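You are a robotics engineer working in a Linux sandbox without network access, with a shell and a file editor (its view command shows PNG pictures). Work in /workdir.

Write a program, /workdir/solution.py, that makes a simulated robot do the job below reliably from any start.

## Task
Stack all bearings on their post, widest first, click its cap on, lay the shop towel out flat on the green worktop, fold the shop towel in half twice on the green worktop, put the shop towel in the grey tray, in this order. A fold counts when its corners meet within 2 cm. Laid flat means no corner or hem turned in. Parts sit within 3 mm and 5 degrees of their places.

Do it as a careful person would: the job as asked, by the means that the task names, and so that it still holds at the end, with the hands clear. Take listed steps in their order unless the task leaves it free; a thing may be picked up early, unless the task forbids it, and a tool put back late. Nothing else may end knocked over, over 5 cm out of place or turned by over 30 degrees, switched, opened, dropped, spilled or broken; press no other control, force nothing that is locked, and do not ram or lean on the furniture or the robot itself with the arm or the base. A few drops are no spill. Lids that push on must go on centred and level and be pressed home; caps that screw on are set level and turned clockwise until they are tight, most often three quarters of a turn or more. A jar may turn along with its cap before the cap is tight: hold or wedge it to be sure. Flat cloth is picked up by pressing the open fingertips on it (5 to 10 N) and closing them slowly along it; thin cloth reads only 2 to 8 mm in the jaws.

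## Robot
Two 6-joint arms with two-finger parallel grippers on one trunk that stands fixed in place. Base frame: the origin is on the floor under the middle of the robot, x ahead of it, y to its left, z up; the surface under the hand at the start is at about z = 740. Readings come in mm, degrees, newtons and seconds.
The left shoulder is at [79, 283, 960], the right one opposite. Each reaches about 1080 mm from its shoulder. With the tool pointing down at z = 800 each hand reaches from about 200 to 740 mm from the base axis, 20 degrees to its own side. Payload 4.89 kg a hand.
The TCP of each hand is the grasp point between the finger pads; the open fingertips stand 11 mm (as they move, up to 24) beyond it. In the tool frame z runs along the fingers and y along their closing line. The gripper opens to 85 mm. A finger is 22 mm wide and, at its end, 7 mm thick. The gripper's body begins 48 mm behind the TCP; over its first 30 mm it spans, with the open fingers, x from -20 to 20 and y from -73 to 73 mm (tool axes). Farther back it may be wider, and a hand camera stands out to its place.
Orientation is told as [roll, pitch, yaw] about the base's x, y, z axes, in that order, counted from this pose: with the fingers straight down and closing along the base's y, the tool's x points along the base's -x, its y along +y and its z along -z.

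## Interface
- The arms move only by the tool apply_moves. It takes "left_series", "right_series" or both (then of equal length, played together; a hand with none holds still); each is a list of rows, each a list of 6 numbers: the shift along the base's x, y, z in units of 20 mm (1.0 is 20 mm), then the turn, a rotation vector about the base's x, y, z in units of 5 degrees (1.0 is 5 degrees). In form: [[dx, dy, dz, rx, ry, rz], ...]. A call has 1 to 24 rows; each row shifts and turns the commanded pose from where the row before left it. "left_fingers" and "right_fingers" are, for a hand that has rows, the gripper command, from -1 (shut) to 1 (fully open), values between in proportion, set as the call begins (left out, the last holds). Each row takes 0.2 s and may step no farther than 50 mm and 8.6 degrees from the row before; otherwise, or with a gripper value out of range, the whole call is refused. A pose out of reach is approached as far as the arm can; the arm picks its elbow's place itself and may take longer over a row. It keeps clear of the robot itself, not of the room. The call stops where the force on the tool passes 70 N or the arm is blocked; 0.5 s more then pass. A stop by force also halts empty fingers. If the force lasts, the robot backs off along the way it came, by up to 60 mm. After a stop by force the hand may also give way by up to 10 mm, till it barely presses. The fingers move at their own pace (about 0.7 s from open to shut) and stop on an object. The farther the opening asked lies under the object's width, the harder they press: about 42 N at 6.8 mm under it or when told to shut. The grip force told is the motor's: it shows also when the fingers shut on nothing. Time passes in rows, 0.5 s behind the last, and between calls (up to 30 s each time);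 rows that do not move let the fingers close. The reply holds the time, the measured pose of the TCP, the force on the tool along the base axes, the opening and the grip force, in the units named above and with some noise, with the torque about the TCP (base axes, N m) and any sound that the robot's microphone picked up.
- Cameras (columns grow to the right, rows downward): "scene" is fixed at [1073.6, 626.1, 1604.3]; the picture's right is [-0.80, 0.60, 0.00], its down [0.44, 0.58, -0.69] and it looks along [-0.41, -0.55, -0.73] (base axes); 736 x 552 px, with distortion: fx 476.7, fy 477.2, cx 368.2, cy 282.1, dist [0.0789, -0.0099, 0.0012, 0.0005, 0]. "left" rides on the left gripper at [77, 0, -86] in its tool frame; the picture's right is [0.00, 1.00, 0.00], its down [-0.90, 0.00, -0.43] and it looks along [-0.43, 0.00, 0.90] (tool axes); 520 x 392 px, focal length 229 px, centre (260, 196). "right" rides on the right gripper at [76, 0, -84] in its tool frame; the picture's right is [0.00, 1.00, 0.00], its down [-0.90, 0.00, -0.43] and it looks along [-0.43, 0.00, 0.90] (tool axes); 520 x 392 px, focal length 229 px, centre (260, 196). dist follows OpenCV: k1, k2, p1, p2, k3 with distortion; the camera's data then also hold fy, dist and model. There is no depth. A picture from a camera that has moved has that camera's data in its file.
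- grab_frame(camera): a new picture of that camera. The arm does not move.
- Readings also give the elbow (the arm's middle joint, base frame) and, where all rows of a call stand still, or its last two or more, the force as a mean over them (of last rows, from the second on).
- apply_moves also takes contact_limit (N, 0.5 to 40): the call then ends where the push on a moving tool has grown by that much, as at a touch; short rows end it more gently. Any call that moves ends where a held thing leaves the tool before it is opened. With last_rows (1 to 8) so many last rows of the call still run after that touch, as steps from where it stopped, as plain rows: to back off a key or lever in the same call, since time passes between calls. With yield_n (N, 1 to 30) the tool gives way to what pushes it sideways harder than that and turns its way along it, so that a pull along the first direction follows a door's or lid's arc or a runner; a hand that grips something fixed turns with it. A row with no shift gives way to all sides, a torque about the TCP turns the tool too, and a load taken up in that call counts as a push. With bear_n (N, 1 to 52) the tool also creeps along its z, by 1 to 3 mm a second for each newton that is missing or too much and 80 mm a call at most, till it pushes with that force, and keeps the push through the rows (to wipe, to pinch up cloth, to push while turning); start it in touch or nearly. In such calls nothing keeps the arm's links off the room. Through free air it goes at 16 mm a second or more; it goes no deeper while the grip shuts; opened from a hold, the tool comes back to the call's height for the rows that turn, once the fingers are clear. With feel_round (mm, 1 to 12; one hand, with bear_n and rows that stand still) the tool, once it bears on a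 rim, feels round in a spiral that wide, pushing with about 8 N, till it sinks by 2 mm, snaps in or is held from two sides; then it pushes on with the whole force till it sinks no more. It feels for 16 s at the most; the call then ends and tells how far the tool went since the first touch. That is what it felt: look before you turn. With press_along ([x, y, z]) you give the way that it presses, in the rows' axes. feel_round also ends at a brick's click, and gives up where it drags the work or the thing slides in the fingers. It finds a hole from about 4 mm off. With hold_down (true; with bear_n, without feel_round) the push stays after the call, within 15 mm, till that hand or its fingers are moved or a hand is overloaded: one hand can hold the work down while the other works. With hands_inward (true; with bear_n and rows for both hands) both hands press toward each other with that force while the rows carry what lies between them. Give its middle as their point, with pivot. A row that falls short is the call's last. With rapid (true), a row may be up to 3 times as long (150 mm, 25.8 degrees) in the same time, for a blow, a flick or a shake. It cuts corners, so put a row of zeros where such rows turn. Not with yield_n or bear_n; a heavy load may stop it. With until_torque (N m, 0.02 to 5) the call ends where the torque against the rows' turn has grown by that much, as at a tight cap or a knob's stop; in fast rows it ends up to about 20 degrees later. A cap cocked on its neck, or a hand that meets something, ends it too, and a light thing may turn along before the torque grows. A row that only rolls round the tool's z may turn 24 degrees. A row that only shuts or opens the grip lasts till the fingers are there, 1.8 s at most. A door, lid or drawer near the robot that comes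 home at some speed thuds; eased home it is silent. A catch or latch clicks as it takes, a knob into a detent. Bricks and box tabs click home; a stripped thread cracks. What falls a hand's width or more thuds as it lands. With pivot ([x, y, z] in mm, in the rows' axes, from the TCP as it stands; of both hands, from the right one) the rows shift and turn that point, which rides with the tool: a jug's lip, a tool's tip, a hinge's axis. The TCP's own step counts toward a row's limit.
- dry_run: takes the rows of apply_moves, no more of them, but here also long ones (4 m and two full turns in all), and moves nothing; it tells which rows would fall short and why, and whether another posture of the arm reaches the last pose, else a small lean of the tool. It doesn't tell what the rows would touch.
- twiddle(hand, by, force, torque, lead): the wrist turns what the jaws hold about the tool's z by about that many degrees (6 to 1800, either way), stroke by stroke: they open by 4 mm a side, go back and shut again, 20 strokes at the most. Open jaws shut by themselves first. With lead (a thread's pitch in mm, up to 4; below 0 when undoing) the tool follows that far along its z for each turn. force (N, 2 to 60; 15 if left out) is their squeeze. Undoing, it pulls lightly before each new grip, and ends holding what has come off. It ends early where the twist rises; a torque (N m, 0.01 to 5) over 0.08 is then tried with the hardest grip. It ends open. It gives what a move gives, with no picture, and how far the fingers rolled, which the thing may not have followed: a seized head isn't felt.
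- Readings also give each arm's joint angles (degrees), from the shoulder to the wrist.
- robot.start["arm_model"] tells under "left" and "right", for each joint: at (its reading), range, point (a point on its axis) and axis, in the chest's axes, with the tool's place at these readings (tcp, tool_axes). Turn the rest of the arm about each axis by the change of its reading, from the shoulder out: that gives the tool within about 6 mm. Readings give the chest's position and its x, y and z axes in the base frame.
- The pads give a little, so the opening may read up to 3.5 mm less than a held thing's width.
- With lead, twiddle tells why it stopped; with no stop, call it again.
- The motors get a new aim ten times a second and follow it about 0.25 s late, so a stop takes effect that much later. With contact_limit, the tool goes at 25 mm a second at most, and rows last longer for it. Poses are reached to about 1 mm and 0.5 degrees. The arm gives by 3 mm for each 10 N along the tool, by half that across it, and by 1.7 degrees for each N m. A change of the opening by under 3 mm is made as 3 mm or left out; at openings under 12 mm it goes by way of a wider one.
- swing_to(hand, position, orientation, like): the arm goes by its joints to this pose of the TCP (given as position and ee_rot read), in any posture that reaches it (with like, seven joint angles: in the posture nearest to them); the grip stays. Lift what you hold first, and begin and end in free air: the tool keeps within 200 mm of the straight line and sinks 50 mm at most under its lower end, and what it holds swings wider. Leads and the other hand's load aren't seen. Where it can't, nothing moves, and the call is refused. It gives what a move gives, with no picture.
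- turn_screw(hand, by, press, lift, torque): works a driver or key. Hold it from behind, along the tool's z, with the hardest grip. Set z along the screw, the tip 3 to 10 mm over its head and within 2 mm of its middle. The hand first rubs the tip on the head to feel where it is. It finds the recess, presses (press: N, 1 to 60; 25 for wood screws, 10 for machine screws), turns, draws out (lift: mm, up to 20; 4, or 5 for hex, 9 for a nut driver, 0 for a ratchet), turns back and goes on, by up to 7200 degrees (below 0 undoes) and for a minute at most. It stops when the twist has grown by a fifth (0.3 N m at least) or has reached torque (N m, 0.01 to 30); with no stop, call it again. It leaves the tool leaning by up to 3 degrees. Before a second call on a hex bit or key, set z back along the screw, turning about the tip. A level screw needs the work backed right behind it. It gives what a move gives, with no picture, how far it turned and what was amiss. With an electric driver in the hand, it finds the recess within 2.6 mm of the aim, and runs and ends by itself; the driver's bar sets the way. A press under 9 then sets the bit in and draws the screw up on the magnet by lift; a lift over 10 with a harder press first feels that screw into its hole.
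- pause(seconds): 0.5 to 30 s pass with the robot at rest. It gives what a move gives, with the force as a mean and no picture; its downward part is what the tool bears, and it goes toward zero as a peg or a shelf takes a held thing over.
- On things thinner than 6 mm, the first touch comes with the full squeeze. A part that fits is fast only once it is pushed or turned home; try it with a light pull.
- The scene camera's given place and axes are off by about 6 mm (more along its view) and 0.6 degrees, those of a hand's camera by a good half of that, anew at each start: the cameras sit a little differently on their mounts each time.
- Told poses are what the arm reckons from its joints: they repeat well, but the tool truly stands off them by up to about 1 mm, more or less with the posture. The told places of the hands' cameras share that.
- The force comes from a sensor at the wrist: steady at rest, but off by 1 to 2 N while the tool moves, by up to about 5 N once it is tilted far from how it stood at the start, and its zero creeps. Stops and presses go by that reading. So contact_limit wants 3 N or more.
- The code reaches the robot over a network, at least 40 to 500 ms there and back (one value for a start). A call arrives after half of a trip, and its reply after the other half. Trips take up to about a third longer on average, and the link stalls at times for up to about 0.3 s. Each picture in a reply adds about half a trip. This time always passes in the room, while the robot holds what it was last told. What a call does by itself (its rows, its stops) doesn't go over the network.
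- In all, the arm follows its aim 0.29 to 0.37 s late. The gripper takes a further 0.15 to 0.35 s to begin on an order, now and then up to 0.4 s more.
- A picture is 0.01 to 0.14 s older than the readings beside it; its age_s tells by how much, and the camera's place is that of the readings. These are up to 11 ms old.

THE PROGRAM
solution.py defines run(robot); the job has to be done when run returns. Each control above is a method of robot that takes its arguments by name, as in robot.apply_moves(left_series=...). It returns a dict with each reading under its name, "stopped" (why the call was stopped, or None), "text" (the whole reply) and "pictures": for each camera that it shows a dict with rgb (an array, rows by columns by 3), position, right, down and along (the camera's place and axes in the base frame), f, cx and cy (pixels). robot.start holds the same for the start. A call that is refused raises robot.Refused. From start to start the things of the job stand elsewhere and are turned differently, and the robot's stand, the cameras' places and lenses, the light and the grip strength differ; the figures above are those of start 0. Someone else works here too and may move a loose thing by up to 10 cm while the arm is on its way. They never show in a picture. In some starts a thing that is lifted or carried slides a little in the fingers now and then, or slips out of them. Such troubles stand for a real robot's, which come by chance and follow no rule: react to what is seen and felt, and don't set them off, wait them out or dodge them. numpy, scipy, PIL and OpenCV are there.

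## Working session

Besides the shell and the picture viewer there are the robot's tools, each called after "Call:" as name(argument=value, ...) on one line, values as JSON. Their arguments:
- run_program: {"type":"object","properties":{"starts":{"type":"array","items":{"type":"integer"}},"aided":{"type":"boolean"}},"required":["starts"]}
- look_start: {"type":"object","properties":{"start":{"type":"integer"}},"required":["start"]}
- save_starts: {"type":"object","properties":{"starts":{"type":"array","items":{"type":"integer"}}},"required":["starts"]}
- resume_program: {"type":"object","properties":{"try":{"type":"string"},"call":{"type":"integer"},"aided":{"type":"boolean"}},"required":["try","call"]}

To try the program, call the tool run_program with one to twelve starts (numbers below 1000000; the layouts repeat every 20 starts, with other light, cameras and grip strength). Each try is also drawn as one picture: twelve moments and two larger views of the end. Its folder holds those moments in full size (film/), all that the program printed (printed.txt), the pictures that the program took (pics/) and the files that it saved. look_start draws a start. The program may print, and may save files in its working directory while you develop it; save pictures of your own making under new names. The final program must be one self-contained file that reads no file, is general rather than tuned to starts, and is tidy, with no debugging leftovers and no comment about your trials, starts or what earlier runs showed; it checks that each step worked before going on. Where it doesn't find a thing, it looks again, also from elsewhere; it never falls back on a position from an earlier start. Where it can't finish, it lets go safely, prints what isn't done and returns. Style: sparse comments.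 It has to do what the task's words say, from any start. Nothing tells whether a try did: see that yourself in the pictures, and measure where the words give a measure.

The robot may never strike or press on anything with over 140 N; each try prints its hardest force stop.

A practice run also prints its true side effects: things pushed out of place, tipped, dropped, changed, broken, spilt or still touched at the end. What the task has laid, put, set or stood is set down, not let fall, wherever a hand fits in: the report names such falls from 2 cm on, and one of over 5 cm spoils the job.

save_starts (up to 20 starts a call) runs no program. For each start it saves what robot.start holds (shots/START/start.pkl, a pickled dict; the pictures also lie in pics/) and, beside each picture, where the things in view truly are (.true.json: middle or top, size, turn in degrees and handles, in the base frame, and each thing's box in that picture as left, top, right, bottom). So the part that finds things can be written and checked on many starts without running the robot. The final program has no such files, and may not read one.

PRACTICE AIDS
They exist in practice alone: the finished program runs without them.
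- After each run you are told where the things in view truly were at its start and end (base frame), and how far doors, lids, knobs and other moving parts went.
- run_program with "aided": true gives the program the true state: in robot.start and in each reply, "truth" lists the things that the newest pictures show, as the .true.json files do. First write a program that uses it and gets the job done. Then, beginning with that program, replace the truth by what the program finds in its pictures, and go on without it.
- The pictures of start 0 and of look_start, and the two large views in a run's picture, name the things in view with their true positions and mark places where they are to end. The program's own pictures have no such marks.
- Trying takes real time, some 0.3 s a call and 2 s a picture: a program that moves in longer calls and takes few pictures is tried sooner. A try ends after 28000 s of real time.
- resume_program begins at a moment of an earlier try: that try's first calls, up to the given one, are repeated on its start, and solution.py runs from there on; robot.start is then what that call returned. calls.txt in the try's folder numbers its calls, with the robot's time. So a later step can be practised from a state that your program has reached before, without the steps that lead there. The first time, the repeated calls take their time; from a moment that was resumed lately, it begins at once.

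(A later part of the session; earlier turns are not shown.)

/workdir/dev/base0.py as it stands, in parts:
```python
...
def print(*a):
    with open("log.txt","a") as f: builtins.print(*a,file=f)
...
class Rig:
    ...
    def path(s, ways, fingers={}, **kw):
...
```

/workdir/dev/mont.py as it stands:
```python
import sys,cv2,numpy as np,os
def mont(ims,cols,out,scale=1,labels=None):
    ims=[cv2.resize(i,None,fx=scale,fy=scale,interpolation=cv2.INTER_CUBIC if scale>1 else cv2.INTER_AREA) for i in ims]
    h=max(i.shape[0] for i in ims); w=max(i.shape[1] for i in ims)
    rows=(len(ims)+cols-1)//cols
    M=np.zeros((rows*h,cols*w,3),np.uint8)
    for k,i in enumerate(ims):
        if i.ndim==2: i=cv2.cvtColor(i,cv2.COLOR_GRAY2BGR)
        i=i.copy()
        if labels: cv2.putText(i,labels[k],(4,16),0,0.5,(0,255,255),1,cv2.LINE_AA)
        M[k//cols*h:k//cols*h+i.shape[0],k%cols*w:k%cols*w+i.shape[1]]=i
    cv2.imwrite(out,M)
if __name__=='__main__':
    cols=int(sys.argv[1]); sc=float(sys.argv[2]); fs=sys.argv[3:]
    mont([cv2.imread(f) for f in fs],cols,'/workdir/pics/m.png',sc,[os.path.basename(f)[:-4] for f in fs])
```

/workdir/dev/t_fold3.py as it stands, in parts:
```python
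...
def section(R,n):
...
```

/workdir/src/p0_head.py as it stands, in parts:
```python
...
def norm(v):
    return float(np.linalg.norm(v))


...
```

Call:
run_program(starts=[23,27,35,0,2,4,5,8,9,16,17,19], aided=true)

```text
start 23: the program ran to its end; ended at 395 s after 362 calls; force stops 0; side effects: none; picture: runs/031_start23/film.png
truly, at the start (base frame, mm): white-sealed bearing middle [422.0, 139.0, 755.0], turned -42.0 degrees; black-sealed bearing middle [586.0, 1.0, 756.0], turned -104.0 degrees; blue-sealed bearing middle [593.0, 161.0, 756.0], turned 147.0 degrees; red-sealed bearing middle [698.0, -3.0, 755.0], turned -157.0 degrees; green-sealed bearing middle [510.0, 170.0, 754.0], turned 81.0 degrees; orange-sealed bearing middle [686.0, 70.0, 754.0], turned -90.0 degrees; brown-sealed bearing middle [584.0, 91.0, 753.0], turned -154.0 degrees; keeper cap middle [731.0, 176.0, 749.0], turned -28.0 degrees; shop towel middle [639.0, -328.0, 760.0], its own corners [[608.0, -322.0, 741.0], [528.0, -388.0, 742.0], [689.0, -396.0, 744.0], [767.0, -225.0, 741.0]], 27% lying open; green worktop top [747.0, -310.0, 740.0], turned -90.0 degrees; grey tray top [555.0, -615.0, 744.0], turned -109.0 degrees; bearing post middle [473.0, 40.0, 804.0], turned -90.0 degrees; bearing board middle [558.0, 80.0, 744.0], turned -90.0 degrees
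truly, at the end (base frame, mm): white-sealed bearing middle [472.0, 39.0, 769.0], turned -117.0 degrees; black-sealed bearing middle [472.0, 39.0, 783.0], turned -59.0 degrees; blue-sealed bearing middle [472.0, 38.0, 798.0], turned 132.0 degrees; red-sealed bearing middle [472.0, 39.0, 811.0], turned -157.0 degrees; green-sealed bearing middle [472.0, 39.0, 822.0], turned 80.0 degrees; orange-sealed bearing middle [472.0, 39.0, 833.0], turned -136.0 degrees; brown-sealed bearing middle [472.0, 38.0, 842.0], turned 163.0 degrees; keeper cap middle [472.0, 38.0, 856.0], turned 119.0 degrees; shop towel middle [639.0, -328.0, 760.0], its own corners [[608.0, -322.0, 741.0], [528.0, -388.0, 742.0], [689.0, -396.0, 744.0], [767.0, -225.0, 741.0]], 27% lying open; green worktop top [747.0, -310.0, 740.0], turned -90.0 degrees; grey tray top [555.0, -615.0, 744.0], turned -109.0 degrees; new copper coil middle [708.0, 560.0, 759.0], turned -90.0 degrees

start 27: the program ran to its end; ended at 525 s after 348 calls; force stops 0; side effects: none; picture: runs/031_start27/film.png
truly, at the start (base frame, mm): white-sealed bearing middle [703.0, 359.0, 755.0], turned -64.0 degrees; black-sealed bearing middle [583.0, 185.0, 756.0], turned -132.0 degrees; blue-sealed bearing middle [568.0, 342.0, 756.0], turned -94.0 degrees; red-sealed bearing middle [680.0, 181.0, 755.0], turned 114.0 degrees; green-sealed bearing middle [496.0, 388.0, 754.0], turned 117.0 degrees; orange-sealed bearing middle [699.0, 258.0, 754.0], turned 6.0 degrees; brown-sealed bearing middle [626.0, 280.0, 753.0], turned -90.0 degrees; keeper cap middle [390.0, 400.0, 749.0], turned 163.0 degrees; shop towel middle [605.0, -59.0, 759.0], its own corners [[581.0, -41.0, 741.0], [493.0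, -117.0, 745.0], [636.0, -170.0, 741.0], [750.0, 31.0, 741.0]], 27% lying open; green worktop top [747.0, -110.0, 740.0], turned -90.0 degrees; grey tray top [588.0, -467.0, 744.0], turned -96.0 degrees; bearing board middle [558.0, 280.0, 744.0], turned -90.0 degrees; bearing post middle [473.0, 240.0, 804.0], turned -90.0 degrees; new copper coil middle [708.0, 760.0, 759.0], turned -90.0 degrees
truly, at the end (base frame, mm): white-sealed bearing middle [471.0, 240.0, 769.0], turned -76.0 degrees; black-sealed bearing middle [471.0, 239.0, 783.0], turned -107.0 degrees; blue-sealed bearing middle [471.0, 240.0, 798.0], turned -75.0 degrees; red-sealed bearing middle [471.0, 240.0, 811.0], turned 116.0 degrees; green-sealed bearing middle [471.0, 240.0, 822.0], turned -169.0 degrees; orange-sealed bearing middle [471.0, 239.0, 833.0], turned 10.0 degrees; brown-sealed bearing middle [471.0, 239.0, 842.0], turned -90.0 degrees; keeper cap middle [471.0, 240.0, 856.0], turned -167.0 degrees; shop towel middle [605.0, -59.0, 759.0], its own corners [[581.0, -41.0, 741.0], [493.0, -117.0, 745.0], [636.0, -170.0, 741.0], [750.0, 31.0, 741.0]], 27% lying open; green worktop top [747.0, -110.0, 740.0], turned -90.0 degrees; grey tray top [588.0, -467.0, 744.0], turned -96.0 degrees; bearing post middle [471.0, 240.0, 804.0], turned -87.0 degrees; bearing board middle [556.0, 279.0, 744.0], turned -90.0 degrees

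start 35: the program ran to its end; ended at 579 s after 354 calls; force stops 0; side effects: none; picture: runs/031_start35/film.png
truly, at the start (base frame, mm): white-sealed bearing middle [638.0, 195.0, 755.0], turned 85.0 degrees; black-sealed bearing middle [513.0, 76.0, 756.0], turned -38.0 degrees; blue-sealed bearing middle [546.0, 250.0, 752.0], turned -113.0 degrees; red-sealed bearing middle [656.0, 62.0, 755.0], turned 72.0 degrees; green-sealed bearing middle [441.0, 192.0, 754.0], turned 151.0 degrees; orange-sealed bearing middle [636.0, 120.0, 754.0], turned -90.0 degrees; brown-sealed bearing middle [576.0, 130.0, 753.0], turned -90.0 degrees; keeper cap middle [339.0, 105.0, 754.0], turned -49.0 degrees; shop towel middle [608.0, -220.0, 760.0], its own corners [[592.0, -190.0, 741.0], [500.0, -257.0, 747.0], [664.0, -311.0, 743.0], [720.0, -120.0, 741.0]], 26% lying open; green worktop top [697.0, -260.0, 740.0], turned -90.0 degrees; grey tray top [523.0, -551.0, 744.0], turned -77.0 degrees; new copper coil middle [658.0, 610.0, 759.0], turned -90.0 degrees; red scrap tray middle [778.0, 580.0, 757.0], turned -90.0 degrees; bearing post middle [423.0, 90.0, 804.0], turned -90.0 degrees; bearing board middle [508.0, 130.0, 744.0], turned -90.0 degrees; wing nut middle [718.0, 747.0, 867.0], turned -90.0 degrees
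truly, at the end (base frame, mm): white-sealed bearing middle [424.0, 90.0, 769.0], turned 71.0 degrees; black-sealed bearing middle [424.0, 89.0, 783.0], turned 15.0 degrees; blue-sealed bearing middle [424.0, 89.0, 798.0], turned -14.0 degrees; red-sealed bearing middle [424.0, 89.0, 811.0], turned 73.0 degrees; green-sealed bearing middle [424.0, 90.0, 822.0], turned 137.0 degrees; orange-sealed bearing middle [424.0, 89.0, 833.0], turned -103.0 degrees; brown-sealed bearing middle [424.0, 89.0, 842.0], turned -76.0 degrees; keeper cap middle [424.0, 89.0, 856.0], turned -75.0 degrees; shop towel middle [608.0, -220.0, 760.0], its own corners [[592.0, -190.0, 741.0], [500.0, -257.0, 747.0], [664.0, -311.0, 743.0], [720.0, -120.0, 741.0]], 26% lying open; green worktop top [697.0, -260.0, 740.0], turned -90.0 degrees; grey tray top [523.0, -551.0, 744.0], turned -77.0 degrees; new copper coil middle [658.0, 610.0, 759.0], turned -90.0 degrees

start 0: the program ran to its end; ended at 378 s after 194 calls; force stops 0; side effects: none; picture: runs/031_start0/film.png
truly, at the start (base frame, mm): white-sealed bearing middle [726.0, 240.0, 755.0], turned -90.0 degrees; black-sealed bearing middle [644.0, 118.0, 756.0], turned -90.0 degrees; blue-sealed bearing middle [611.0, 220.0, 756.0], turned -28.0 degrees; red-sealed bearing middle [723.0, 87.0, 755.0], turned 39.0 degrees; green-sealed bearing middle [612.0, 293.0, 752.0], turned -130.0 degrees; orange-sealed bearing middle [736.0, 170.0, 754.0], turned -90.0 degrees; brown-sealed bearing middle [676.0, 180.0, 753.0], turned -90.0 degrees; keeper cap middle [478.0, 225.0, 758.0], turned 77.0 degrees; shop towel middle [712.0, -206.0, 761.0], its own corners [[684.0, -205.0, 741.0], [627.0, -290.0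, 759.0], [769.0, -255.0, 741.0], [806.0, -76.0, 744.0]], 25% lying open; green worktop top [797.0, -210.0, 740.0], turned -90.0 degrees; grey tray top [603.0, -550.0, 744.0], turned -84.0 degrees; bearing post middle [523.0, 140.0, 804.0], turned -90.0 degrees; bearing board middle [608.0, 180.0, 744.0], turned -90.0 degrees
truly, at the end (base frame, mm): white-sealed bearing middle [726.0, 240.0, 755.0], turned -90.0 degrees; black-sealed bearing middle [644.0, 118.0, 756.0], turned -90.0 degrees; blue-sealed bearing middle [611.0, 220.0, 756.0], turned -28.0 degrees; red-sealed bearing middle [723.0, 87.0, 755.0], turned 39.0 degrees; green-sealed bearing middle [612.0, 293.0, 752.0], turned -130.0 degrees; orange-sealed bearing middle [736.0, 170.0, 754.0], turned -90.0 degrees; brown-sealed bearing middle [676.0, 180.0, 753.0], turned -90.0 degrees; keeper cap middle [478.0, 225.0, 758.0], turned 77.0 degrees; shop towel middle [700.0, -59.0, 748.0], its own corners [[831.0, 17.0, 751.0], [834.0, 11.0, 747.0], [653.0, 74.0, 741.0], [614.0, 59.0, 763.0]], 36% lying open; green worktop top [797.0, -210.0, 740.0], turned -90.0 degrees; grey tray top [603.0, -550.0, 744.0], turned -84.0 degrees; bearing board middle [608.0, 180.0, 744.0], turned -90.0 degrees; bearing post middle [523.0, 140.0, 804.0], turned -90.0 degrees

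start 2: the program ran to its end; ended at 436 s after 295 calls; force stops 0; side effects: none; picture: runs/031_start2/film.png
truly, at the start (base frame, mm): white-sealed bearing middle [666.0, 263.0, 755.0], turned 95.0 degrees; black-sealed bearing middle [561.0, 139.0, 756.0], turned 62.0 degrees; blue-sealed bearing middle [547.0, 315.0, 756.0], turned -107.0 degrees; red-sealed bearing middle [592.0, 227.0, 755.0], turned -4.0 degrees; green-sealed bearing middle [442.0, 344.0, 751.0], turned 29.0 degrees; orange-sealed bearing middle [511.0, 231.0, 754.0], turned 171.0 degrees; brown-sealed bearing middle [349.0, 197.0, 753.0], turned -15.0 degrees; keeper cap middle [469.0, 111.0, 749.0], turned 68.0 degrees; shop towel middle [592.0, -116.0, 762.0], its own corners [[568.0, -95.0, 741.0], [487.0, -162.0, 748.0], [619.0, -210.0, 741.0], [732.0, -49.0, 744.0]], 25% lying open; green worktop top [697.0, -160.0, 740.0], turned -90.0 degrees; grey tray top [513.0, -452.0, 744.0], turned -98.0 degrees; bearing post middle [423.0, 190.0, 804.0], turned -90.0 degrees; bearing board middle [508.0, 230.0, 744.0], turned -90.0 degrees
truly, at the end (base frame, mm): black-sealed bearing middle [561.0, 139.0, 756.0], turned 62.0 degrees; red-sealed bearing middle [592.0, 227.0, 755.0], turned -4.0 degrees; orange-sealed bearing middle [511.0, 231.0, 754.0], turned 171.0 degrees; brown-sealed bearing middle [349.0, 197.0, 753.0], turned -15.0 degrees; keeper cap middle [469.0, 111.0, 749.0], turned 69.0 degrees; shop towel middle [520.0, -469.0, 749.0], its own corners [[474.0, -422.0, 749.0], [446.0, -392.0, 756.0], [438.0, -328.0, 747.0], [459.0, -351.0, 747.0]], 29% lying open; green worktop top [697.0, -160.0, 740.0], turned -90.0 degrees; grey tray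 top [516.0, -445.0, 744.0], turned -98.0 degrees; blue t-shirt middle [795.0, -522.0, 784.0], its own corners (two of the hem, then the upper outer ends) [[701.0, -530.0, 743.0], [805.0, -504.0, 742.0], [714.0, -648.0, 752.0], [726.0, -463.0, 741.0]], the middle of its top edge [904.0, -554.0, 744.0], 12% lying open; grey tray middle [516.0, -445.0, 757.0], turned -98.0 degrees; bearing board middle [508.0, 230.0, 744.0], turned -90.0 degrees; bearing post middle [423.0, 190.0, 804.0], turned -90.0 degrees

start 4: the program ran to its end; ended at 406 s after 256 calls; force stops 0; side effects: none; picture: runs/031_start4/film.png
truly, at the start (base frame, mm): white-sealed bearing middle [707.0, 297.0, 755.0], turned -76.0 degrees; black-sealed bearing middle [612.0, 143.0, 756.0], turned 31.0 degrees; blue-sealed bearing middle [592.0, 292.0, 756.0], turned -90.0 degrees; red-sealed bearing middle [680.0, 158.0, 755.0], turned -90.0 degrees; green-sealed bearing middle [522.0, 330.0, 754.0], turned 2.0 degrees; orange-sealed bearing middle [686.0, 220.0, 754.0], turned -90.0 degrees; brown-sealed bearing middle [599.0, 229.0, 753.0], turned -147.0 degrees; keeper cap middle [474.0, 269.0, 758.0], turned -70.0 degrees; shop towel middle [598.0, -145.0, 760.0], its own corners [[555.0, -148.0, 741.0], [485.0, -186.0, 741.0], [654.0, -265.0, 745.0], [731.0, -59.0, 741.0]], 30% lying open; green worktop top [747.0, -160.0, 740.0], turned -90.0 degrees; grey tray top [536.0, -504.0, 744.0], turned -100.0 degrees; bearing post middle [473.0, 190.0, 804.0], turned -90.0 degrees; bearing board middle [558.0, 230.0, 744.0], turned -90.0 degrees
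truly, at the end (base frame, mm): white-sealed bearing middle [707.0, 297.0, 755.0], turned -76.0 degrees; black-sealed bearing middle [612.0, 143.0, 756.0], turned 31.0 degrees; blue-sealed bearing middle [592.0, 292.0, 756.0], turned -90.0 degrees; red-sealed bearing middle [680.0, 158.0, 755.0], turned -90.0 degrees; green-sealed bearing middle [522.0, 330.0, 754.0], turned 2.0 degrees; orange-sealed bearing middle [686.0, 220.0, 754.0], turned -90.0 degrees; brown-sealed bearing middle [599.0, 229.0, 753.0], turned -147.0 degrees; keeper cap middle [474.0, 269.0, 758.0], turned -70.0 degrees; shop towel middle [540.0, -492.0, 748.0], its own corners [[648.0, -449.0, 753.0], [641.0, -425.0, 749.0], [643.0, -400.0, 757.0], [646.0, -402.0, 757.0]], 28% lying open; green worktop top [747.0, -160.0, 740.0], turned -90.0 degrees; grey tray top [536.0, -504.0, 744.0], turned -100.0 degrees; blue t-shirt middle [845.0, -522.0, 784.0], its own corners (two of the hem, then the upper outer ends) [[751.0, -530.0, 743.0], [855.0, -504.0, 742.0], [764.0, -648.0, 752.0], [776.0, -463.0, 741.0]], the middle of its top edge [954.0, -554.0, 744.0], 12% lying open; grey tray middle [536.0, -504.0, 757.0], turned -100.0 degrees; bearing post middle [473.0, 190.0, 804.0], turned -90.0 degrees; bearing board middle [558.0, 230.0, 744.0], turned -90.0 degrees

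start 5: the program ran to its end; ended at 489 s after 320 calls; force stops 0; side effects: none; picture: runs/031_start5/film.png
truly, at the start (base frame, mm): white-sealed bearing middle [629.0, 293.0, 753.0], turned 16.0 degrees; black-sealed bearing middle [507.0, 121.0, 755.0], turned 37.0 degrees; blue-sealed bearing middle [492.0, 292.0, 756.0], turned -90.0 degrees; red-sealed bearing middle [580.0, 158.0, 755.0], turned -90.0 degrees; green-sealed bearing middle [362.0, 321.0, 754.0], turned -95.0 degrees; orange-sealed bearing middle [586.0, 220.0, 754.0], turned -90.0 degrees; brown-sealed bearing middle [454.0, 211.0, 753.0], turned -85.0 degrees; keeper cap middle [278.0, 225.0, 752.0], turned 87.0 degrees; shop towel middle [543.0, -176.0, 759.0], its own corners [[511.0, -161.0, 741.0], [433.0, -213.0, 746.0], [586.0, -268.0, 741.0], [681.0, -70.0, 741.0]], 28% lying open; green worktop top [647.0, -160.0, 740.0], turned -90.0 degrees; grey tray top [450.0, -506.0, 744.0], turned -116.0 degrees; new copper coil middle [608.0, 710.0, 759.0], turned -90.0 degrees; bearing post middle [373.0, 190.0, 804.0], turned -90.0 degrees; bearing board middle [458.0, 230.0, 744.0], turned -90.0 degrees; red scrap tray middle [728.0, 680.0, 757.0], turned -90.0 degrees
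truly, at the end (base frame, mm): white-sealed bearing middle [629.0, 293.0, 753.0], turned 16.0 degrees; black-sealed bearing middle [507.0, 121.0, 755.0], turned 37.0 degrees; blue-sealed bearing middle [492.0, 292.0, 756.0], turned -90.0 degrees; red-sealed bearing middle [580.0, 158.0, 755.0], turned -90.0 degrees; green-sealed bearing middle [362.0, 321.0, 754.0], turned -95.0 degrees; orange-sealed bearing middle [586.0, 220.0, 754.0], turned -90.0 degrees; brown-sealed bearing middle [454.0, 211.0, 753.0], turned -85.0 degrees; keeper cap middle [278.0, 225.0, 752.0], turned 87.0 degrees; shop towel middle [455.0, -494.0, 750.0], its own corners [[587.0, -447.0, 754.0], [592.0, -443.0, 761.0], [583.0, -492.0, 745.0], [454.0, -518.0, 756.0]], 28% lying open; green worktop top [647.0, -160.0, 740.0], turned -90.0 degrees; grey tray top [450.0, -506.0, 744.0], turned -116.0 degrees; blue t-shirt middle [745.0, -522.0, 784.0], its own corners (two of the hem, then the upper outer ends) [[651.0, -530.0, 743.0], [755.0, -504.0, 742.0], [664.0, -648.0, 752.0], [676.0, -463.0, 741.0]], the middle of its top edge [854.0, -554.0, 744.0], 12% lying open; grey tray middle [450.0, -506.0, 757.0], turned -116.0 degrees; bearing board middle [458.0, 230.0, 744.0], turned -90.0 degrees; bearing post middle [373.0, 190.0, 804.0], turned -90.0 degrees; new copper coil middle [608.0, 710.0, 759.0], turned -90.0 degrees

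start 8: the program ran to its end; ended at 541 s after 306 calls; force stops 0; side effects: none; picture: runs/031_start8/film.png
truly, at the start (base frame, mm): white-sealed bearing middle [669.0, 271.0, 755.0], turned -104.0 degrees; black-sealed bearing middle [594.0, 118.0, 756.0], turned -90.0 degrees; blue-sealed bearing middle [533.0, 284.0, 756.0], turned -159.0 degrees; red-sealed bearing middle [699.0, 111.0, 755.0], turned -36.0 degrees; green-sealed bearing middle [533.0, 217.0, 754.0], turned 171.0 degrees; orange-sealed bearing middle [686.0, 170.0, 754.0], turned -90.0 degrees; brown-sealed bearing middle [615.0, 187.0, 753.0], turned 148.0 degrees; keeper cap middle [452.0, 304.0, 752.0], turned 9.0 degrees; shop towel middle [601.0, -164.0, 760.0], its own corners [[575.0, -146.0, 741.0], [493.0, -213.0, 742.0], [653.0, -260.0, 742.0], [745.0, -53.0, 741.0]], 27% lying open; green worktop top [747.0, -210.0, 740.0], turned -90.0 degrees; grey tray top [556.0, -565.0, 744.0], turned -117.0 degrees; new copper coil middle [708.0, 660.0, 759.0], turned -90.0 degrees; red scrap tray middle [828.0, 630.0, 757.0], turned -90.0 degrees; wing nut middle [768.0, 797.0, 867.0], turned -90.0 degrees; bearing post middle [473.0, 140.0, 804.0], turned -90.0 degrees; bearing board middle [558.0, 180.0, 744.0], turned -90.0 degrees
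truly, at the end (base frame, mm): white-sealed bearing middle [669.0, 271.0, 755.0], turned -104.0 degrees; black-sealed bearing middle [594.0, 118.0, 756.0], turned -90.0 degrees; red-sealed bearing middle [699.0, 111.0, 755.0], turned -36.0 degrees; green-sealed bearing middle [533.0, 217.0, 754.0], turned 171.0 degrees; orange-sealed bearing middle [686.0, 170.0, 754.0], turned -90.0 degrees; brown-sealed bearing middle [615.0, 187.0, 753.0], turned 148.0 degrees; shop towel middle [560.0, -568.0, 749.0], its own corners [[690.0, -500.0, 747.0], [660.0, -564.0, 761.0], [675.0, -532.0, 758.0], [686.0, -521.0, 754.0]], 27% lying open; green worktop top [747.0, -210.0, 740.0], turned -90.0 degrees; grey tray top [556.0, -565.0, 744.0], turned -117.0 degrees; blue t-shirt middle [845.0, -572.0, 784.0], its own corners (two of the hem, then the upper outer ends) [[751.0, -580.0, 743.0], [855.0, -554.0, 742.0], [764.0, -698.0, 752.0], [776.0, -513.0, 741.0]], the middle of its top edge [954.0, -604.0, 744.0], 12% lying open; grey tray middle [556.0, -565.0, 757.0], turned -117.0 degrees; bearing post middle [473.0, 140.0, 804.0], turned -90.0 degrees; bearing board middle [558.0, 180.0, 744.0], turned -90.0 degrees; new copper coil middle [708.0, 660.0, 759.0], turned -90.0 degrees

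start 9: the program ran to its end; ended at 570 s after 353 calls; force stops 0; side effects: none; picture: runs/031_start9/film.png
truly, at the start (base frame, mm): white-sealed bearing middle [576.0, 240.0, 755.0], turned -90.0 degrees; black-sealed bearing middle [462.0, 104.0, 756.0], turned 154.0 degrees; blue-sealed bearing middle [495.0, 292.0, 754.0], turned -112.0 degrees; red-sealed bearing middle [563.0, 77.0, 755.0], turned 36.0 degrees; green-sealed bearing middle [291.0, 186.0, 752.0], turned -65.0 degrees; orange-sealed bearing middle [586.0, 170.0, 754.0], turned -90.0 degrees; brown-sealed bearing middle [487.0, 189.0, 753.0], turned 47.0 degrees; keeper cap middle [622.0, 295.0, 753.0], turned 85.0 degrees; shop towel middle [564.0, -126.0, 759.0], its own corners [[536.0, -137.0, 741.0], [503.0, -233.0, 741.0], [659.0, -168.0, 757.0], [611.0, 42.0, 741.0]], 29% lying open; green worktop top [647.0, -210.0, 740.0], turned -90.0 degrees; grey tray top [474.0, -513.0, 744.0], turned -90.0 degrees; bearing board middle [458.0, 180.0, 744.0], turned -90.0 degrees; bearing post middle [373.0, 140.0, 804.0], turned -90.0 degrees; new copper coil middle [608.0, 660.0, 759.0], turned -90.0 degrees
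truly, at the end (base frame, mm): white-sealed bearing middle [576.0, 240.0, 755.0], turned -90.0 degrees; black-sealed bearing middle [462.0, 104.0, 756.0], turned 154.0 degrees; blue-sealed bearing middle [495.0, 292.0, 754.0], turned -112.0 degrees; red-sealed bearing middle [563.0, 77.0, 755.0], turned 36.0 degrees; green-sealed bearing middle [291.0, 186.0, 752.0], turned -65.0 degrees; orange-sealed bearing middle [586.0, 170.0, 754.0], turned -90.0 degrees; brown-sealed bearing middle [487.0, 189.0, 753.0], turned 47.0 degrees; keeper cap middle [622.0, 295.0, 753.0], turned 85.0 degrees; shop towel middle [477.0, -492.0, 749.0], its own corners [[563.0, -386.0, 763.0], [555.0, -381.0, 751.0], [575.0, -443.0, 750.0], [562.0, -409.0, 762.0]], 27% lying open; green worktop top [647.0, -210.0, 740.0], turned -90.0 degrees; grey tray top [474.0, -513.0, 744.0], turned -90.0 degrees; blue t-shirt middle [745.0, -572.0, 784.0], its own corners (two of the hem, then the upper outer ends) [[651.0, -580.0, 743.0], [755.0, -554.0, 742.0], [664.0, -698.0, 752.0], [676.0, -513.0, 741.0]], the middle of its top edge [854.0, -604.0, 744.0], 12% lying open; grey tray middle [474.0, -513.0, 757.0], turned -90.0 degrees; new copper coil middle [608.0, 660.0, 759.0], turned -90.0 degrees; bearing board middle [458.0, 180.0, 744.0], turned -90.0 degrees; bearing post middle [373.0, 140.0, 804.0], turned -90.0 degrees

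start 16: the program ran to its end; ended at 444 s after 292 calls; force stops 0; side effects: none; picture: runs/031_start16/film.png
truly, at the start (base frame, mm): white-sealed bearing middle [622.0, 348.0, 755.0], turned -20.0 degrees; black-sealed bearing middle [574.0, 215.0, 756.0], turned -18.0 degrees; blue-sealed bearing middle [527.0, 352.0, 756.0], turned -138.0 degrees; red-sealed bearing middle [684.0, 196.0, 755.0], turned 12.0 degrees; green-sealed bearing middle [392.0, 306.0, 752.0], turned -8.0 degrees; orange-sealed bearing middle [686.0, 270.0, 754.0], turned -90.0 degrees; brown-sealed bearing middle [626.0, 280.0, 753.0], turned -90.0 degrees; keeper cap middle [416.0, 356.0, 758.0], turned 14.0 degrees; shop towel middle [653.0, -65.0, 761.0], its own corners [[623.0, -74.0, 741.0], [595.0, -176.0, 745.0], [728.0, -124.0, 741.0], [730.0, 77.0, 741.0]], 24% lying open; green worktop top [747.0, -110.0, 740.0], turned -90.0 degrees; grey tray top [588.0, -474.0, 744.0], turned -89.0 degrees; bearing post middle [473.0, 240.0, 804.0], turned -90.0 degrees; bearing board middle [558.0, 280.0, 744.0], turned -90.0 degrees
truly, at the end (base frame, mm): white-sealed bearing middle [622.0, 348.0, 755.0], turned -20.0 degrees; black-sealed bearing middle [574.0, 215.0, 756.0], turned -18.0 degrees; blue-sealed bearing middle [527.0, 352.0, 756.0], turned -138.0 degrees; red-sealed bearing middle [684.0, 196.0, 755.0], turned 12.0 degrees; green-sealed bearing middle [392.0, 306.0, 752.0], turned -8.0 degrees; orange-sealed bearing middle [686.0, 270.0, 754.0], turned -90.0 degrees; brown-sealed bearing middle [626.0, 280.0, 753.0], turned -90.0 degrees; keeper cap middle [416.0, 356.0, 758.0], turned 14.0 degrees; shop towel middle [594.0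, -482.0, 749.0], its own corners [[686.0, -430.0, 755.0], [684.0, -401.0, 749.0], [680.0, -379.0, 760.0], [689.0, -378.0, 764.0]], 28% lying open; green worktop top [747.0, -110.0, 740.0], turned -90.0 degrees; grey tray top [589.0, -466.0, 744.0], turned -89.0 degrees; blue t-shirt middle [845.0, -472.0, 784.0], its own corners (two of the hem, then the upper outer ends) [[751.0, -480.0, 743.0], [855.0, -454.0, 742.0], [764.0, -598.0, 752.0], [776.0, -413.0, 741.0]], the middle of its top edge [954.0, -504.0, 744.0], 12% lying open; grey tray middle [589.0, -466.0, 757.0], turned -89.0 degrees; bearing post middle [473.0, 240.0, 804.0], turned -90.0 degrees; bearing board middle [558.0, 280.0, 744.0], turned -90.0 degrees

start 17: the program ran to its end; ended at 495 s after 247 calls; force stops 0; side effects: none; picture: runs/031_start17/film.png
truly, at the start (base frame, mm): white-sealed bearing middle [591.0, 167.0, 755.0], turned 127.0 degrees; black-sealed bearing middle [461.0, 118.0, 756.0], turned -153.0 degrees; blue-sealed bearing middle [487.0, 222.0, 756.0], turned -14.0 degrees; red-sealed bearing middle [580.0, 58.0, 755.0], turned -90.0 degrees; green-sealed bearing middle [382.0, 170.0, 754.0], turned 148.0 degrees; orange-sealed bearing middle [524.0, 50.0, 754.0], turned -73.0 degrees; brown-sealed bearing middle [448.0, 49.0, 753.0], turned 92.0 degrees; keeper cap middle [305.0, 231.0, 758.0], turned 76.0 degrees; shop towel middle [539.0, -252.0, 759.0], its own corners [[508.0, -239.0, 741.0], [444.0, -332.0, 746.0], [589.0, -308.0, 741.0], [655.0, -112.0, 741.0]], 29% lying open; green worktop top [647.0, -260.0, 740.0], turned -90.0 degrees; grey tray top [453.0, -546.0, 744.0], turned -76.0 degrees; bearing post middle [373.0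, 90.0, 804.0], turned -90.0 degrees; bearing board middle [458.0, 130.0, 744.0], turned -90.0 degrees; new copper coil middle [608.0, 610.0, 759.0], turned -90.0 degrees
truly, at the end (base frame, mm): white-sealed bearing middle [591.0, 167.0, 755.0], turned 127.0 degrees; black-sealed bearing middle [461.0, 118.0, 756.0], turned -152.0 degrees; blue-sealed bearing middle [487.0, 222.0, 756.0], turned -14.0 degrees; red-sealed bearing middle [580.0, 58.0, 755.0], turned -90.0 degrees; green-sealed bearing middle [382.0, 170.0, 754.0], turned 148.0 degrees; orange-sealed bearing middle [514.0, 6.0, 745.0], turned -100.0 degrees; brown-sealed bearing middle [448.0, 49.0, 753.0], turned 92.0 degrees; keeper cap middle [305.0, 231.0, 758.0], turned 76.0 degrees; shop towel middle [580.0, -184.0, 748.0], its own corners [[478.0, -124.0, 746.0], [801.0, -169.0, 771.0], [577.0, -118.0, 743.0], [514.0, -245.0, 741.0]], 49% lying open; green worktop top [647.0, -260.0, 740.0], turned -90.0 degrees; new copper coil middle [608.0, 610.0, 759.0], turned -90.0 degrees; red scrap tray middle [728.0, 580.0, 757.0], turned -90.0 degrees

start 19: the program ran to its end; ended at 488 s after 331 calls; force stops 0; side effects: none; picture: runs/031_start19/film.png
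truly, at the start (base frame, mm): white-sealed bearing middle [770.0, 272.0, 754.0], turned 75.0 degrees; black-sealed bearing middle [625.0, 71.0, 756.0], turned 171.0 degrees; blue-sealed bearing middle [654.0, 268.0, 756.0], turned -57.0 degrees; red-sealed bearing middle [732.0, 143.0, 755.0], turned -52.0 degrees; green-sealed bearing middle [455.0, 270.0, 754.0], turned -76.0 degrees; orange-sealed bearing middle [597.0, 149.0, 754.0], turned -111.0 degrees; brown-sealed bearing middle [676.0, 180.0, 753.0], turned -90.0 degrees; keeper cap middle [510.0, 300.0, 752.0], turned -2.0 degrees; shop towel middle [708.0, -167.0, 761.0], its own corners [[679.0, -157.0, 741.0], [593.0, -209.0, 741.0], [754.0, -246.0, 741.0], [829.0, -64.0, 741.0]], 28% lying open; green worktop top [797.0, -210.0, 740.0], turned -90.0 degrees; grey tray top [594.0, -512.0, 744.0], turned -93.0 degrees; bearing board middle [608.0, 180.0, 744.0], turned -90.0 degrees; new copper coil middle [758.0, 660.0, 759.0], turned -90.0 degrees; bearing post middle [523.0, 140.0, 804.0], turned -90.0 degrees; red scrap tray middle [878.0, 630.0, 757.0], turned -90.0 degrees
truly, at the end (base frame, mm): white-sealed bearing middle [770.0, 273.0, 754.0], turned 75.0 degrees; black-sealed bearing middle [625.0, 71.0, 756.0], turned 171.0 degrees; blue-sealed bearing middle [654.0, 268.0, 756.0], turned -57.0 degrees; red-sealed bearing middle [732.0, 143.0, 755.0], turned -52.0 degrees; green-sealed bearing middle [455.0, 270.0, 754.0], turned -76.0 degrees; orange-sealed bearing middle [597.0, 149.0, 754.0], turned -111.0 degrees; brown-sealed bearing middle [676.0, 180.0, 753.0], turned -90.0 degrees; keeper cap middle [510.0, 300.0, 752.0], turned -2.0 degrees; shop towel middle [595.0, -505.0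, 749.0], its own corners [[690.0, -416.0, 753.0], [677.0, -403.0, 745.0], [727.0, -488.0, 745.0], [686.0, -422.0, 768.0]], 28% lying open; green worktop top [797.0, -210.0, 740.0], turned -90.0 degrees; grey tray top [594.0, -512.0, 744.0], turned -93.0 degrees; blue t-shirt middle [895.0, -573.0, 784.0], its own corners (two of the hem, then the upper outer ends) [[801.0, -580.0, 743.0], [905.0, -554.0, 742.0], [814.0, -698.0, 752.0], [826.0, -513.0, 741.0]], the middle of its top edge [1004.0, -604.0, 744.0], 12% lying open; grey tray middle [594.0, -512.0, 757.0], turned -93.0 degrees; bearing post middle [523.0, 140.0, 804.0], turned -90.0 degrees
```

```bash
cd /workdir; cat > dev/t_fold4.py <<'E'
import sys; sys.path.insert(0,'/workdir/dev')
from t_fold3 import *
for R in sys.argv[1:]:
    A,B=section(R,1),section(R,2)
    if len(A)<5: print(R[-7:],'-'); continue
    top=np.argsort(-np.linalg.norm(A[2][1]-A[0][1],axis=1))[:2]; bot=[i for i in range(4) if i not in top]
    print(R[-7:],'F1 top-bottom L,R')
    for T in A[4:]:
        C=T[1]; s=''
        for i in sorted(top,key=lambda i:-C[i,1]):
            j=min(bot,key=lambda j:np.linalg.norm(C[j]-C[i])); s+=' %s%s/%d'%('E' if i%2 else 's',C[i]-C[j]*(1,1,0),C[j,2])
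        if T[0]!='pushed': print('     %-8s'%T[0],s,'top%d'%T[2],'bot',C[bot].mean(0)[:2])
    if len(B)<5: continue
    mov=np.argsort(-np.linalg.norm(B[2][1]-B[0][1],axis=1))[:2]
    try:
      g=lambda m,t:[i for i in range(4) if (i in mov)==m and (i in top)==t][0]
      Am,Bm,At,Bt=g(1,0),g(1,1),g(0,0),g(0,1); C=B[0][1]
    except IndexError: continue
    print('   F2 A-B before: mover',C[Am]-C[Bm],'target',C[At]-C[Bt],' rel At: Bt,Bm,Am','Am=','E' if Am%2 else 's')
    for T in B[3:]:
        if T[0]!='pushed': print('     %-8s'%T[0],*[str(T[1][i]-T[1][At]*(1,1,0)) for i in (Bt,Bm,Am)],'top%d'%T[2],T[1][At])
E
python dev/t_fold4.py runs/031_start{0,2,4,5,8,9,16,17,19}; python dev/t_seq.py runs/031_start{0,2,4,5,8,9,16,17,19}
```

```text
_start0 F1 top-bottom L,R
     survey    E[-32. -22.  14.]/0 s[-5.  3. 17.]/10 top18 bot [ 814. -154.]
     creased   E[-32. -22.  14.]/0 s[-5.  3. 17.]/10 top19 bot [ 814. -154.]
     survey    E[-32. -22.  14.]/0 s[-5.  3. 17.]/10 top19 bot [ 814. -154.]
     survey    E[-22. -11.  24.]/0 s[-2.  0. 12.]/9 top25 bot [ 815. -154.]
_start2 F1 top-bottom L,R
     survey    E[21. -8.  2.]/2 s[36.  2.  2.]/0 top17 bot [444. -98.]
     creased   E[21. -8.  2.]/2 s[36.  2.  2.]/0 top20 bot [444. -98.]
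     survey    E[21. -8.  2.]/2 s[36.  2.  2.]/0 top20 bot [444. -98.]
     survey    E[20. -8.  2.]/3 s[37.  0.  1.]/0 top20 bot [444. -98.]
   F2 A-B before: mover [  0. -37.  -1.] target [ -9. -22.   0.]  rel At: Bt,Bm,Am Am= E
     landed   [13. 22.  2.] [72. 51.  4.] [55.  5. 22.] top43 [ 439. -123.    1.]
     survey   [13. 22.  2.] [73. 52.  4.] [45.  5. 11.] top41 [ 439. -123.    1.]
     creased  [13. 22.  2.] [73. 52.  4.] [45.  5. 11.] top40 [ 439. -123.    1.]
     creased  [13. 22.  2.] [73. 52.  4.] [45.  5. 11.] top40 [ 439. -123.    1.]
     survey   [13. 22.  2.] [73. 52.  4.] [45.  5. 11.] top40 [ 439. -123.    1.]
     survey   [13. 22.  2.] [73. 52.  4.] [45.  5. 11.] top40 [ 439. -123.    1.]
_start4 F1 top-bottom L,R
     survey    s[-1.  2. 14.]/13 E[-22.  12.  21.]/0 top22 bot [ 810. -112.]
     creased   s[-1.  2. 14.]/13 E[-22.  12.  21.]/0 top22 bot [ 810. -112.]
     survey    s[-1.  2. 14.]/13 E[-22.  12.  21.]/0 top22 bot [ 810. -112.]
     survey    s[-2.  2. 12.]/11 E[-11.   1.  15.]/0 top16 bot [ 811. -111.]
   F2 A-B before: mover [  5.   9. -15.] target [4. 2. 0.]  rel At: Bt,Bm,Am Am= s
     landed   [-4. -2. 12.] [24. -7. 44.] [ 33. -12.  21.] top45 [456.  77.  13.]
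     survey   [-3. -4.  5.] [4. 4. 4.] [17.  0.  9.] top21 [454.  81.   5.]
     creased  [-3. -4.  5.] [4. 4. 4.] [17.  0.  9.] top21 [454.  81.   5.]
     creased  [-3. -4.  5.] [4. 4. 4.] [17.  0.  9.] top21 [454.  81.   5.]
     survey   [-3. -4.  5.] [4. 4. 4.] [17.  0.  9.] top21 [454.  81.   5.]
     survey   [-3. -4.  5.] [4. 4. 3.] [19.  7.  7.] top21 [454.  81.   4.]
_start5 F1 top-bottom L,R
     survey    s[-8. -4.  5.]/14 E[-29.  -4.   4.]/9 top23 bot [ 818. -107.]
     creased   s[-8. -4.  5.]/14 E[-29.  -4.   4.]/9 top23 bot [ 818. -107.]
     survey    s[-8. -4.  5.]/14 E[-29.  -4.   4.]/9 top23 bot [ 818. -107.]
     survey    s[-8.  0.  6.]/14 E[-31.  -3.   3.]/6 top23 bot [ 818. -108.]
   F2 A-B before: mover [-2. 30.  4.] target [-1.  8.  8.]  rel At: Bt,Bm,Am Am= s
     landed   [ 5. -6.  6.] [120. -84.  11.] [33. -5. 36.] top37 [445.  73.  13.]
     survey   [ 4. -7.  7.] [121. -85.  10.] [18.  9.  5.] top23 [445.  73.  14.]
     creased  [ 4. -7.  7.] [121. -85.   9.] [18.  9.  5.] top24 [445.  73.  13.]
     creased  [ 4. -7.  7.] [120. -86.  10.] [18.  9.  5.] top27 [445.  73.  13.]
     survey   [ 4. -7.  7.] [120. -86.  10.] [18.  9.  5.] top27 [445.  73.  13.]
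     survey   [ 4. -6.  7.] [120. -86.  10.] [18.  9.  5.] top27 [445.  73.  13.]
_start8 F1 top-bottom L,R
     survey    E[ -6. -22.  14.]/4 s[-26. -13.   5.]/8 top18 bot [ 832. -166.]
     creased   E[ -6. -22.  14.]/3 s[-26. -13.   6.]/9 top18 bot [ 832. -166.]
     survey    E[ -6. -22.  14.]/3 s[-26. -13.   6.]/9 top18 bot [ 832. -166.]
     survey    E[ 4. -7.  9.]/2 s[-19. -12.   2.]/5 top19 bot [ 835. -166.]
   F2 A-B before: mover [-13.   9.  -3.] target [-12.  -6.  -8.]  rel At: Bt,Bm,Am Am= E
     landed   [16.  8. 10.] [ 42. -15.  37.] [ 60. -12.  22.] top41 [454.  29.   3.]
     survey   [15.  8.  6.] [16. -5. 17.] [41. -7. 18.] top27 [454.  29.   2.]
     creased  [15.  8.  6.] [16. -5. 17.] [40. -6. 18.] top29 [454.  29.   2.]
     creased  [15.  8.  6.] [15. -5. 17.] [40. -6. 18.] top28 [454.  30.   2.]
     survey   [15.  8.  6.] [15. -5. 17.] [40. -6. 18.] top28 [454.  30.   2.]
     survey   [15.  8.  4.] [14. -3. 17.] [41. -5. 18.] top28 [454.  30.   2.]
_start9 F1 top-bottom L,R
     survey    s[ 0. -6. 13.]/0 E[4. 4. 2.]/4 top22 bot [ 813. -158.]
     creased   s[ 0. -6. 13.]/0 E[4. 4. 2.]/4 top25 bot [ 813. -158.]
     survey    s[ 0. -6. 13.]/0 E[4. 4. 2.]/4 top25 bot [ 813. -158.]
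     survey    s[ 5. -1.  7.]/0 E[8. 4. 1.]/2 top25 bot [ 813. -158.]
   F2 A-B before: mover [ 4. -7.  1.] target [-1. -5. -7.]  rel At: Bt,Bm,Am Am= s
     landed   [1. 4. 8.] [45. -8. 25.] [ 50. -10.  41.] top42 [442.  24.   0.]
     survey   [0. 5. 6.] [26. -2. 16.] [29. -5.  5.] top30 [442.  24.   0.]
     creased  [0. 5. 6.] [26. -2. 16.] [29. -5.  5.] top31 [442.  24.   0.]
     creased  [0. 5. 6.] [26. -2. 16.] [29. -5.  5.] top38 [442.  24.   0.]
     survey   [0. 5. 6.] [26. -2. 16.] [29. -5.  5.] top38 [442.  24.   0.]
     survey   [0. 5. 6.] [19.  3. 17.] [29. -5.  5.] top38 [442.  24.   0.]
start16 F1 top-bottom L,R
     survey    s[-15.   5.  15.]/21 E[-36.  26.  22.]/1 top23 bot [809. -74.]
     creased   s[-15.   5.  15.]/21 E[-36.  26.  22.]/1 top24 bot [809. -74.]
     survey    s[-15.   5.  15.]/21 E[-36.  26.  22.]/1 top24 bot [809. -74.]
     survey    s[-13.   4.  12.]/19 E[-16.   0.  16.]/0 top20 bot [812. -73.]
   F2 A-B before: mover [  0.  16. -16.] target [ 4. 12.  7.]  rel At: Bt,Bm,Am Am= s
     landed   [  2. -11.  14.] [ 24. -15.  45.] [ 37. -11.  30.] top46 [449. 101.  17.]
     survey   [ -1. -12.  10.] [ -3. -15.  11.] [15. -6. 18.] top35 [448. 102.  16.]
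     creased  [ -1. -12.   9.] [ -3. -15.  10.] [14. -6. 17.] top35 [447. 102.  16.]
     creased  [ -1. -12.   9.] [ -3. -15.  10.] [14. -6. 17.] top35 [447. 102.  16.]
     survey   [ -1. -12.   9.] [ -3. -15.  10.] [14. -6. 17.] top35 [447. 102.  16.]
     survey   [ -1. -13.   7.] [ -2. -16.   8.] [13. -6. 14.] top35 [446. 103.  14.]
start17 -
start19 F1 top-bottom L,R
     survey    s[-2. -5. 17.]/3 E[-14.  -1.   2.]/8 top23 bot [ 816. -152.]
     creased   s[-2. -5. 17.]/2 E[-14.  -1.   2.]/8 top22 bot [ 817. -152.]
     survey    s[-2. -5. 17.]/2 E[-14.  -1.   2.]/8 top22 bot [ 817. -152.]
     survey    s[  9. -15.  15.]/4 E[ -1. -13.   0.]/3 top18 bot [ 822. -160.]
   F2 A-B before: mover [-13.   2.   2.] target [-15.  -9. -11.]  rel At: Bt,Bm,Am Am= s
     landed   [16. 12. 13.] [38. -8. 21.] [42. -1. 27.] top35 [437.  39.   4.]
     survey   [14. 13.  7.] [23.  6. 21.] [35. 24.  7.] top26 [437.  39.   0.]
     creased  [13. 15.  6.] [22.  8. 20.] [34. 27.  7.] top23 [430.  33.   0.]
     creased  [13. 15.  6.] [22.  8. 20.] [34. 27.  7.] top22 [430.  33.   0.]
     survey   [13. 15.  6.] [22.  8. 20.] [34. 27.  7.] top22 [430.  33.   0.]
     survey   [13. 14.  6.] [14. 12. 22.] [34. 26.  6.] top23 [430.  34.   0.]
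031_0 25 >32n> 79 >30F> 97(b20) ~ 97(b12) >21F> 100(b13) ~ 100(b6) FLAT
031_2 25 >32n> 84 >30F> 98(b12) ~ 98(b5) sl 98(b6) FLAT
031_4 30 >32n> 96(b14) >30F> 99(b23) ~ 100(b7) FLAT
031_5 28 >3.n> 50 >1h> lost 24 >3.n> 45 >32F> 62 >12F> 97(b17) ~ 98(b8) FLAT
031_8 27 >32n> 95(b14) ~ 98(b12) >01F> 98(b23) ~ 99(b10) FLAT
031_9 28 >32n> 92(b24) >30F> 98(b7) ~ 98(b7) >10F> 98(b21) ~ 98(b23) >12F> 100(b21) ~ 100(b10) FLAT
031_16 24 >31F> 40 >30F> 98(b22) ~ 98(b8) sl 97(b8) FLAT
031_17 28 >32n> 81 >03n> 96(b9) ~ 97(b16) >01F> 99(b22) ~ 98(b13) >21F> 99(b18) ~ 100(b18) >30F> 96(b25) ~ 93(b12) >21F> lost
031_19 28 >1h> lost 34 >.3n> 44 >03F> 88 >12F> 98(b15) ~ 98(b9) FLAT
```

```bash
cd /workdir; grep -A12 "^crease 2" runs/031_start5/log.txt | cut -c1-220; grep -n "" runs/031_start5/calls.txt | awk -F: '{print $2}' | awk '$2>300 && $2<345' | grep grab | tr '\n' ';'; ls runs/031_start5/pics | grep png | tr '\n' ' '
```

```text
crease 2 [array([578. ,  39.7, 772.4,   0. ,   0. ,   1.7]), array([ 591.1, -255.2,  772.4,    0. ,    0. ,   -1.2])]
      mv 281.7 7 {'l': 40, 'r': 40}  |l [578.1  40.  921.8   0.    0.2   1.7] F[-1.3 -0.5  0. ] o40.5/0 |r [ 590.8 -254.5  922.4   -0.1    0.    -1. ] F[ 0.4  0.9 -0.2] o40.1/0 
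      mv 284.3 5   |l [577.   37.9 773.3   0.    0.2   1.7] F[-0.6 -0.3  0.1] o40.5/0 |r [ 591.5 -255.   772.2   -0.1   -0.1   -1.5] F[0.1 0.3 0.2] o40.1/0 
      mv 286.6 8   |l [622.   41.5 768.6  -0.1  -0.2   1.7] F[-1.5 -1.1 -0.2] o40.5/0 |r [ 634.6 -256.4  769.3    0.2    0.3   -1. ] F[-0.2  0.2  0. ] o40.1/0 
   TRUE pushed [[801, 78, 746], [809, 82, 755], [826, -296, 750], [797, -300, 745]] 0.5 763.0
      mv 288.5 5  {'bear_n': 6, 'press_along': [0.0, 0.0, -1.0]} |l [622.1  41.4 764.1   0.1  -0.4   1.7] F[-2.3 -1.5  4.2] o40.5/0 |r [ 635.  -256.9  764.7    0.     0.1   -1. ] F[-1.   0.5  4. ] o40.5/1 
      mv 290.1 4   |l [622.   41.7 912.1  -0.1  -0.3   1.7] F[-0.7 -1.3 -0.8] o40.5/0 |r [ 634.9 -256.6  911.5    0.3    0.2   -1. ] F[ 0.2 -0.3 -0.4] o40.1/0 
   TRUE creased [[801, 78, 746], [809, 82, 755], [826, -296, 750], [797, -300, 745]] 0.5 763.0
GAPS creased1 [ 13.  30. 375. 378. 378. 382.] 0.5
      mv 293.2 7 {'l': 85, 'r': 85}  |l [ 430.8  470.3 1049.6    0.2    0.     0. ] F[-1.  -1.2 -0.1] o85.1/0 |r [ 667.5 -116.  1089.8   -0.1    8.    -0.4] F[-0.3  0.2  0. ] o85.1/0 
      mv 294.5 2 {'l': 85, 'r': 85}  |l [ 430.8  469.8 1049.9   -0.1    0.3    0. ] F[-1.1 -1.  -0.3] o85.1/0 |r [ 760.  -115.8 1069.7    0.1    5.     0.1] F[-0.2  0.2 -0.5] o85.1/0 
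   tray [ 448.7 -506.3   63.7] 18.68 [ 446.6 -507.6] 18.98 [ 446.6 -507.7] 19.0 False
   TRUE survey [[801, 78, 746], [809, 82, 755], [826, -296, 750], [797, -300, 745]] 0.5 763.0
202 331.9 s grab_frame;203 332.1 s grab_frame;205 335.2 s grab_frame;207 336.6 s grab_frame;000_left.png 000_right.png 000_scene.png 002_left.png 003_left.png 004_right.png 005_right.png 007_left.png 008_right.png 011_left.png 012_right.png 015_right.png 017_right.png 039_right.png 041_right.png 062_right.png 064_right.png 093_right.png 095_right.png 115_right.png 117_right.png 137_right.png 139_right.png 161_right.png 163_right.png 172_left.png 173_right.png 174_right.png 181_left.png 182_right.png 183_right.png 185_left.png 186_right.png 187_right.png 189_left.png 190_right.png 191_right.png 196_left.png 197_right.png 199_right.png 201_right.png 207_right.png 210_right.png 212_right.png 214_right.png 236_left.png 237_right.png 239_right.png 242_right.png 251_right.png 253_right.png 261_left.png 262_right.png 263_right.png 270_left.png 271_right.png 272_right.png 275_left.png 276_right.png 277_right.png 279_left.png 280_right.png 281_right.png 285_left.png 286_right.png 288_right.png 291_right.png 296_right.png 299_right.png 304_right.png 307_right.png 310_right.png 312_right.png 324_left.png 327_right.png 329_right.png 331_right.png 339_right.png 343_left.png 344_right.png 346_left.png 347_right.png 349_left.png 350_right.png 352_left.png 353_right.png 357_right.png 359_right.png 361_right.png 
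```

```bash
cd /workdir && R=runs/031_start5/pics; python dev/mont.py 3 1.0 $R/185_left.png $R/186_right.png $R/189_left.png $R/190_right.png $R/197_right.png $R/207_right.png
```

```text
(no output)
```

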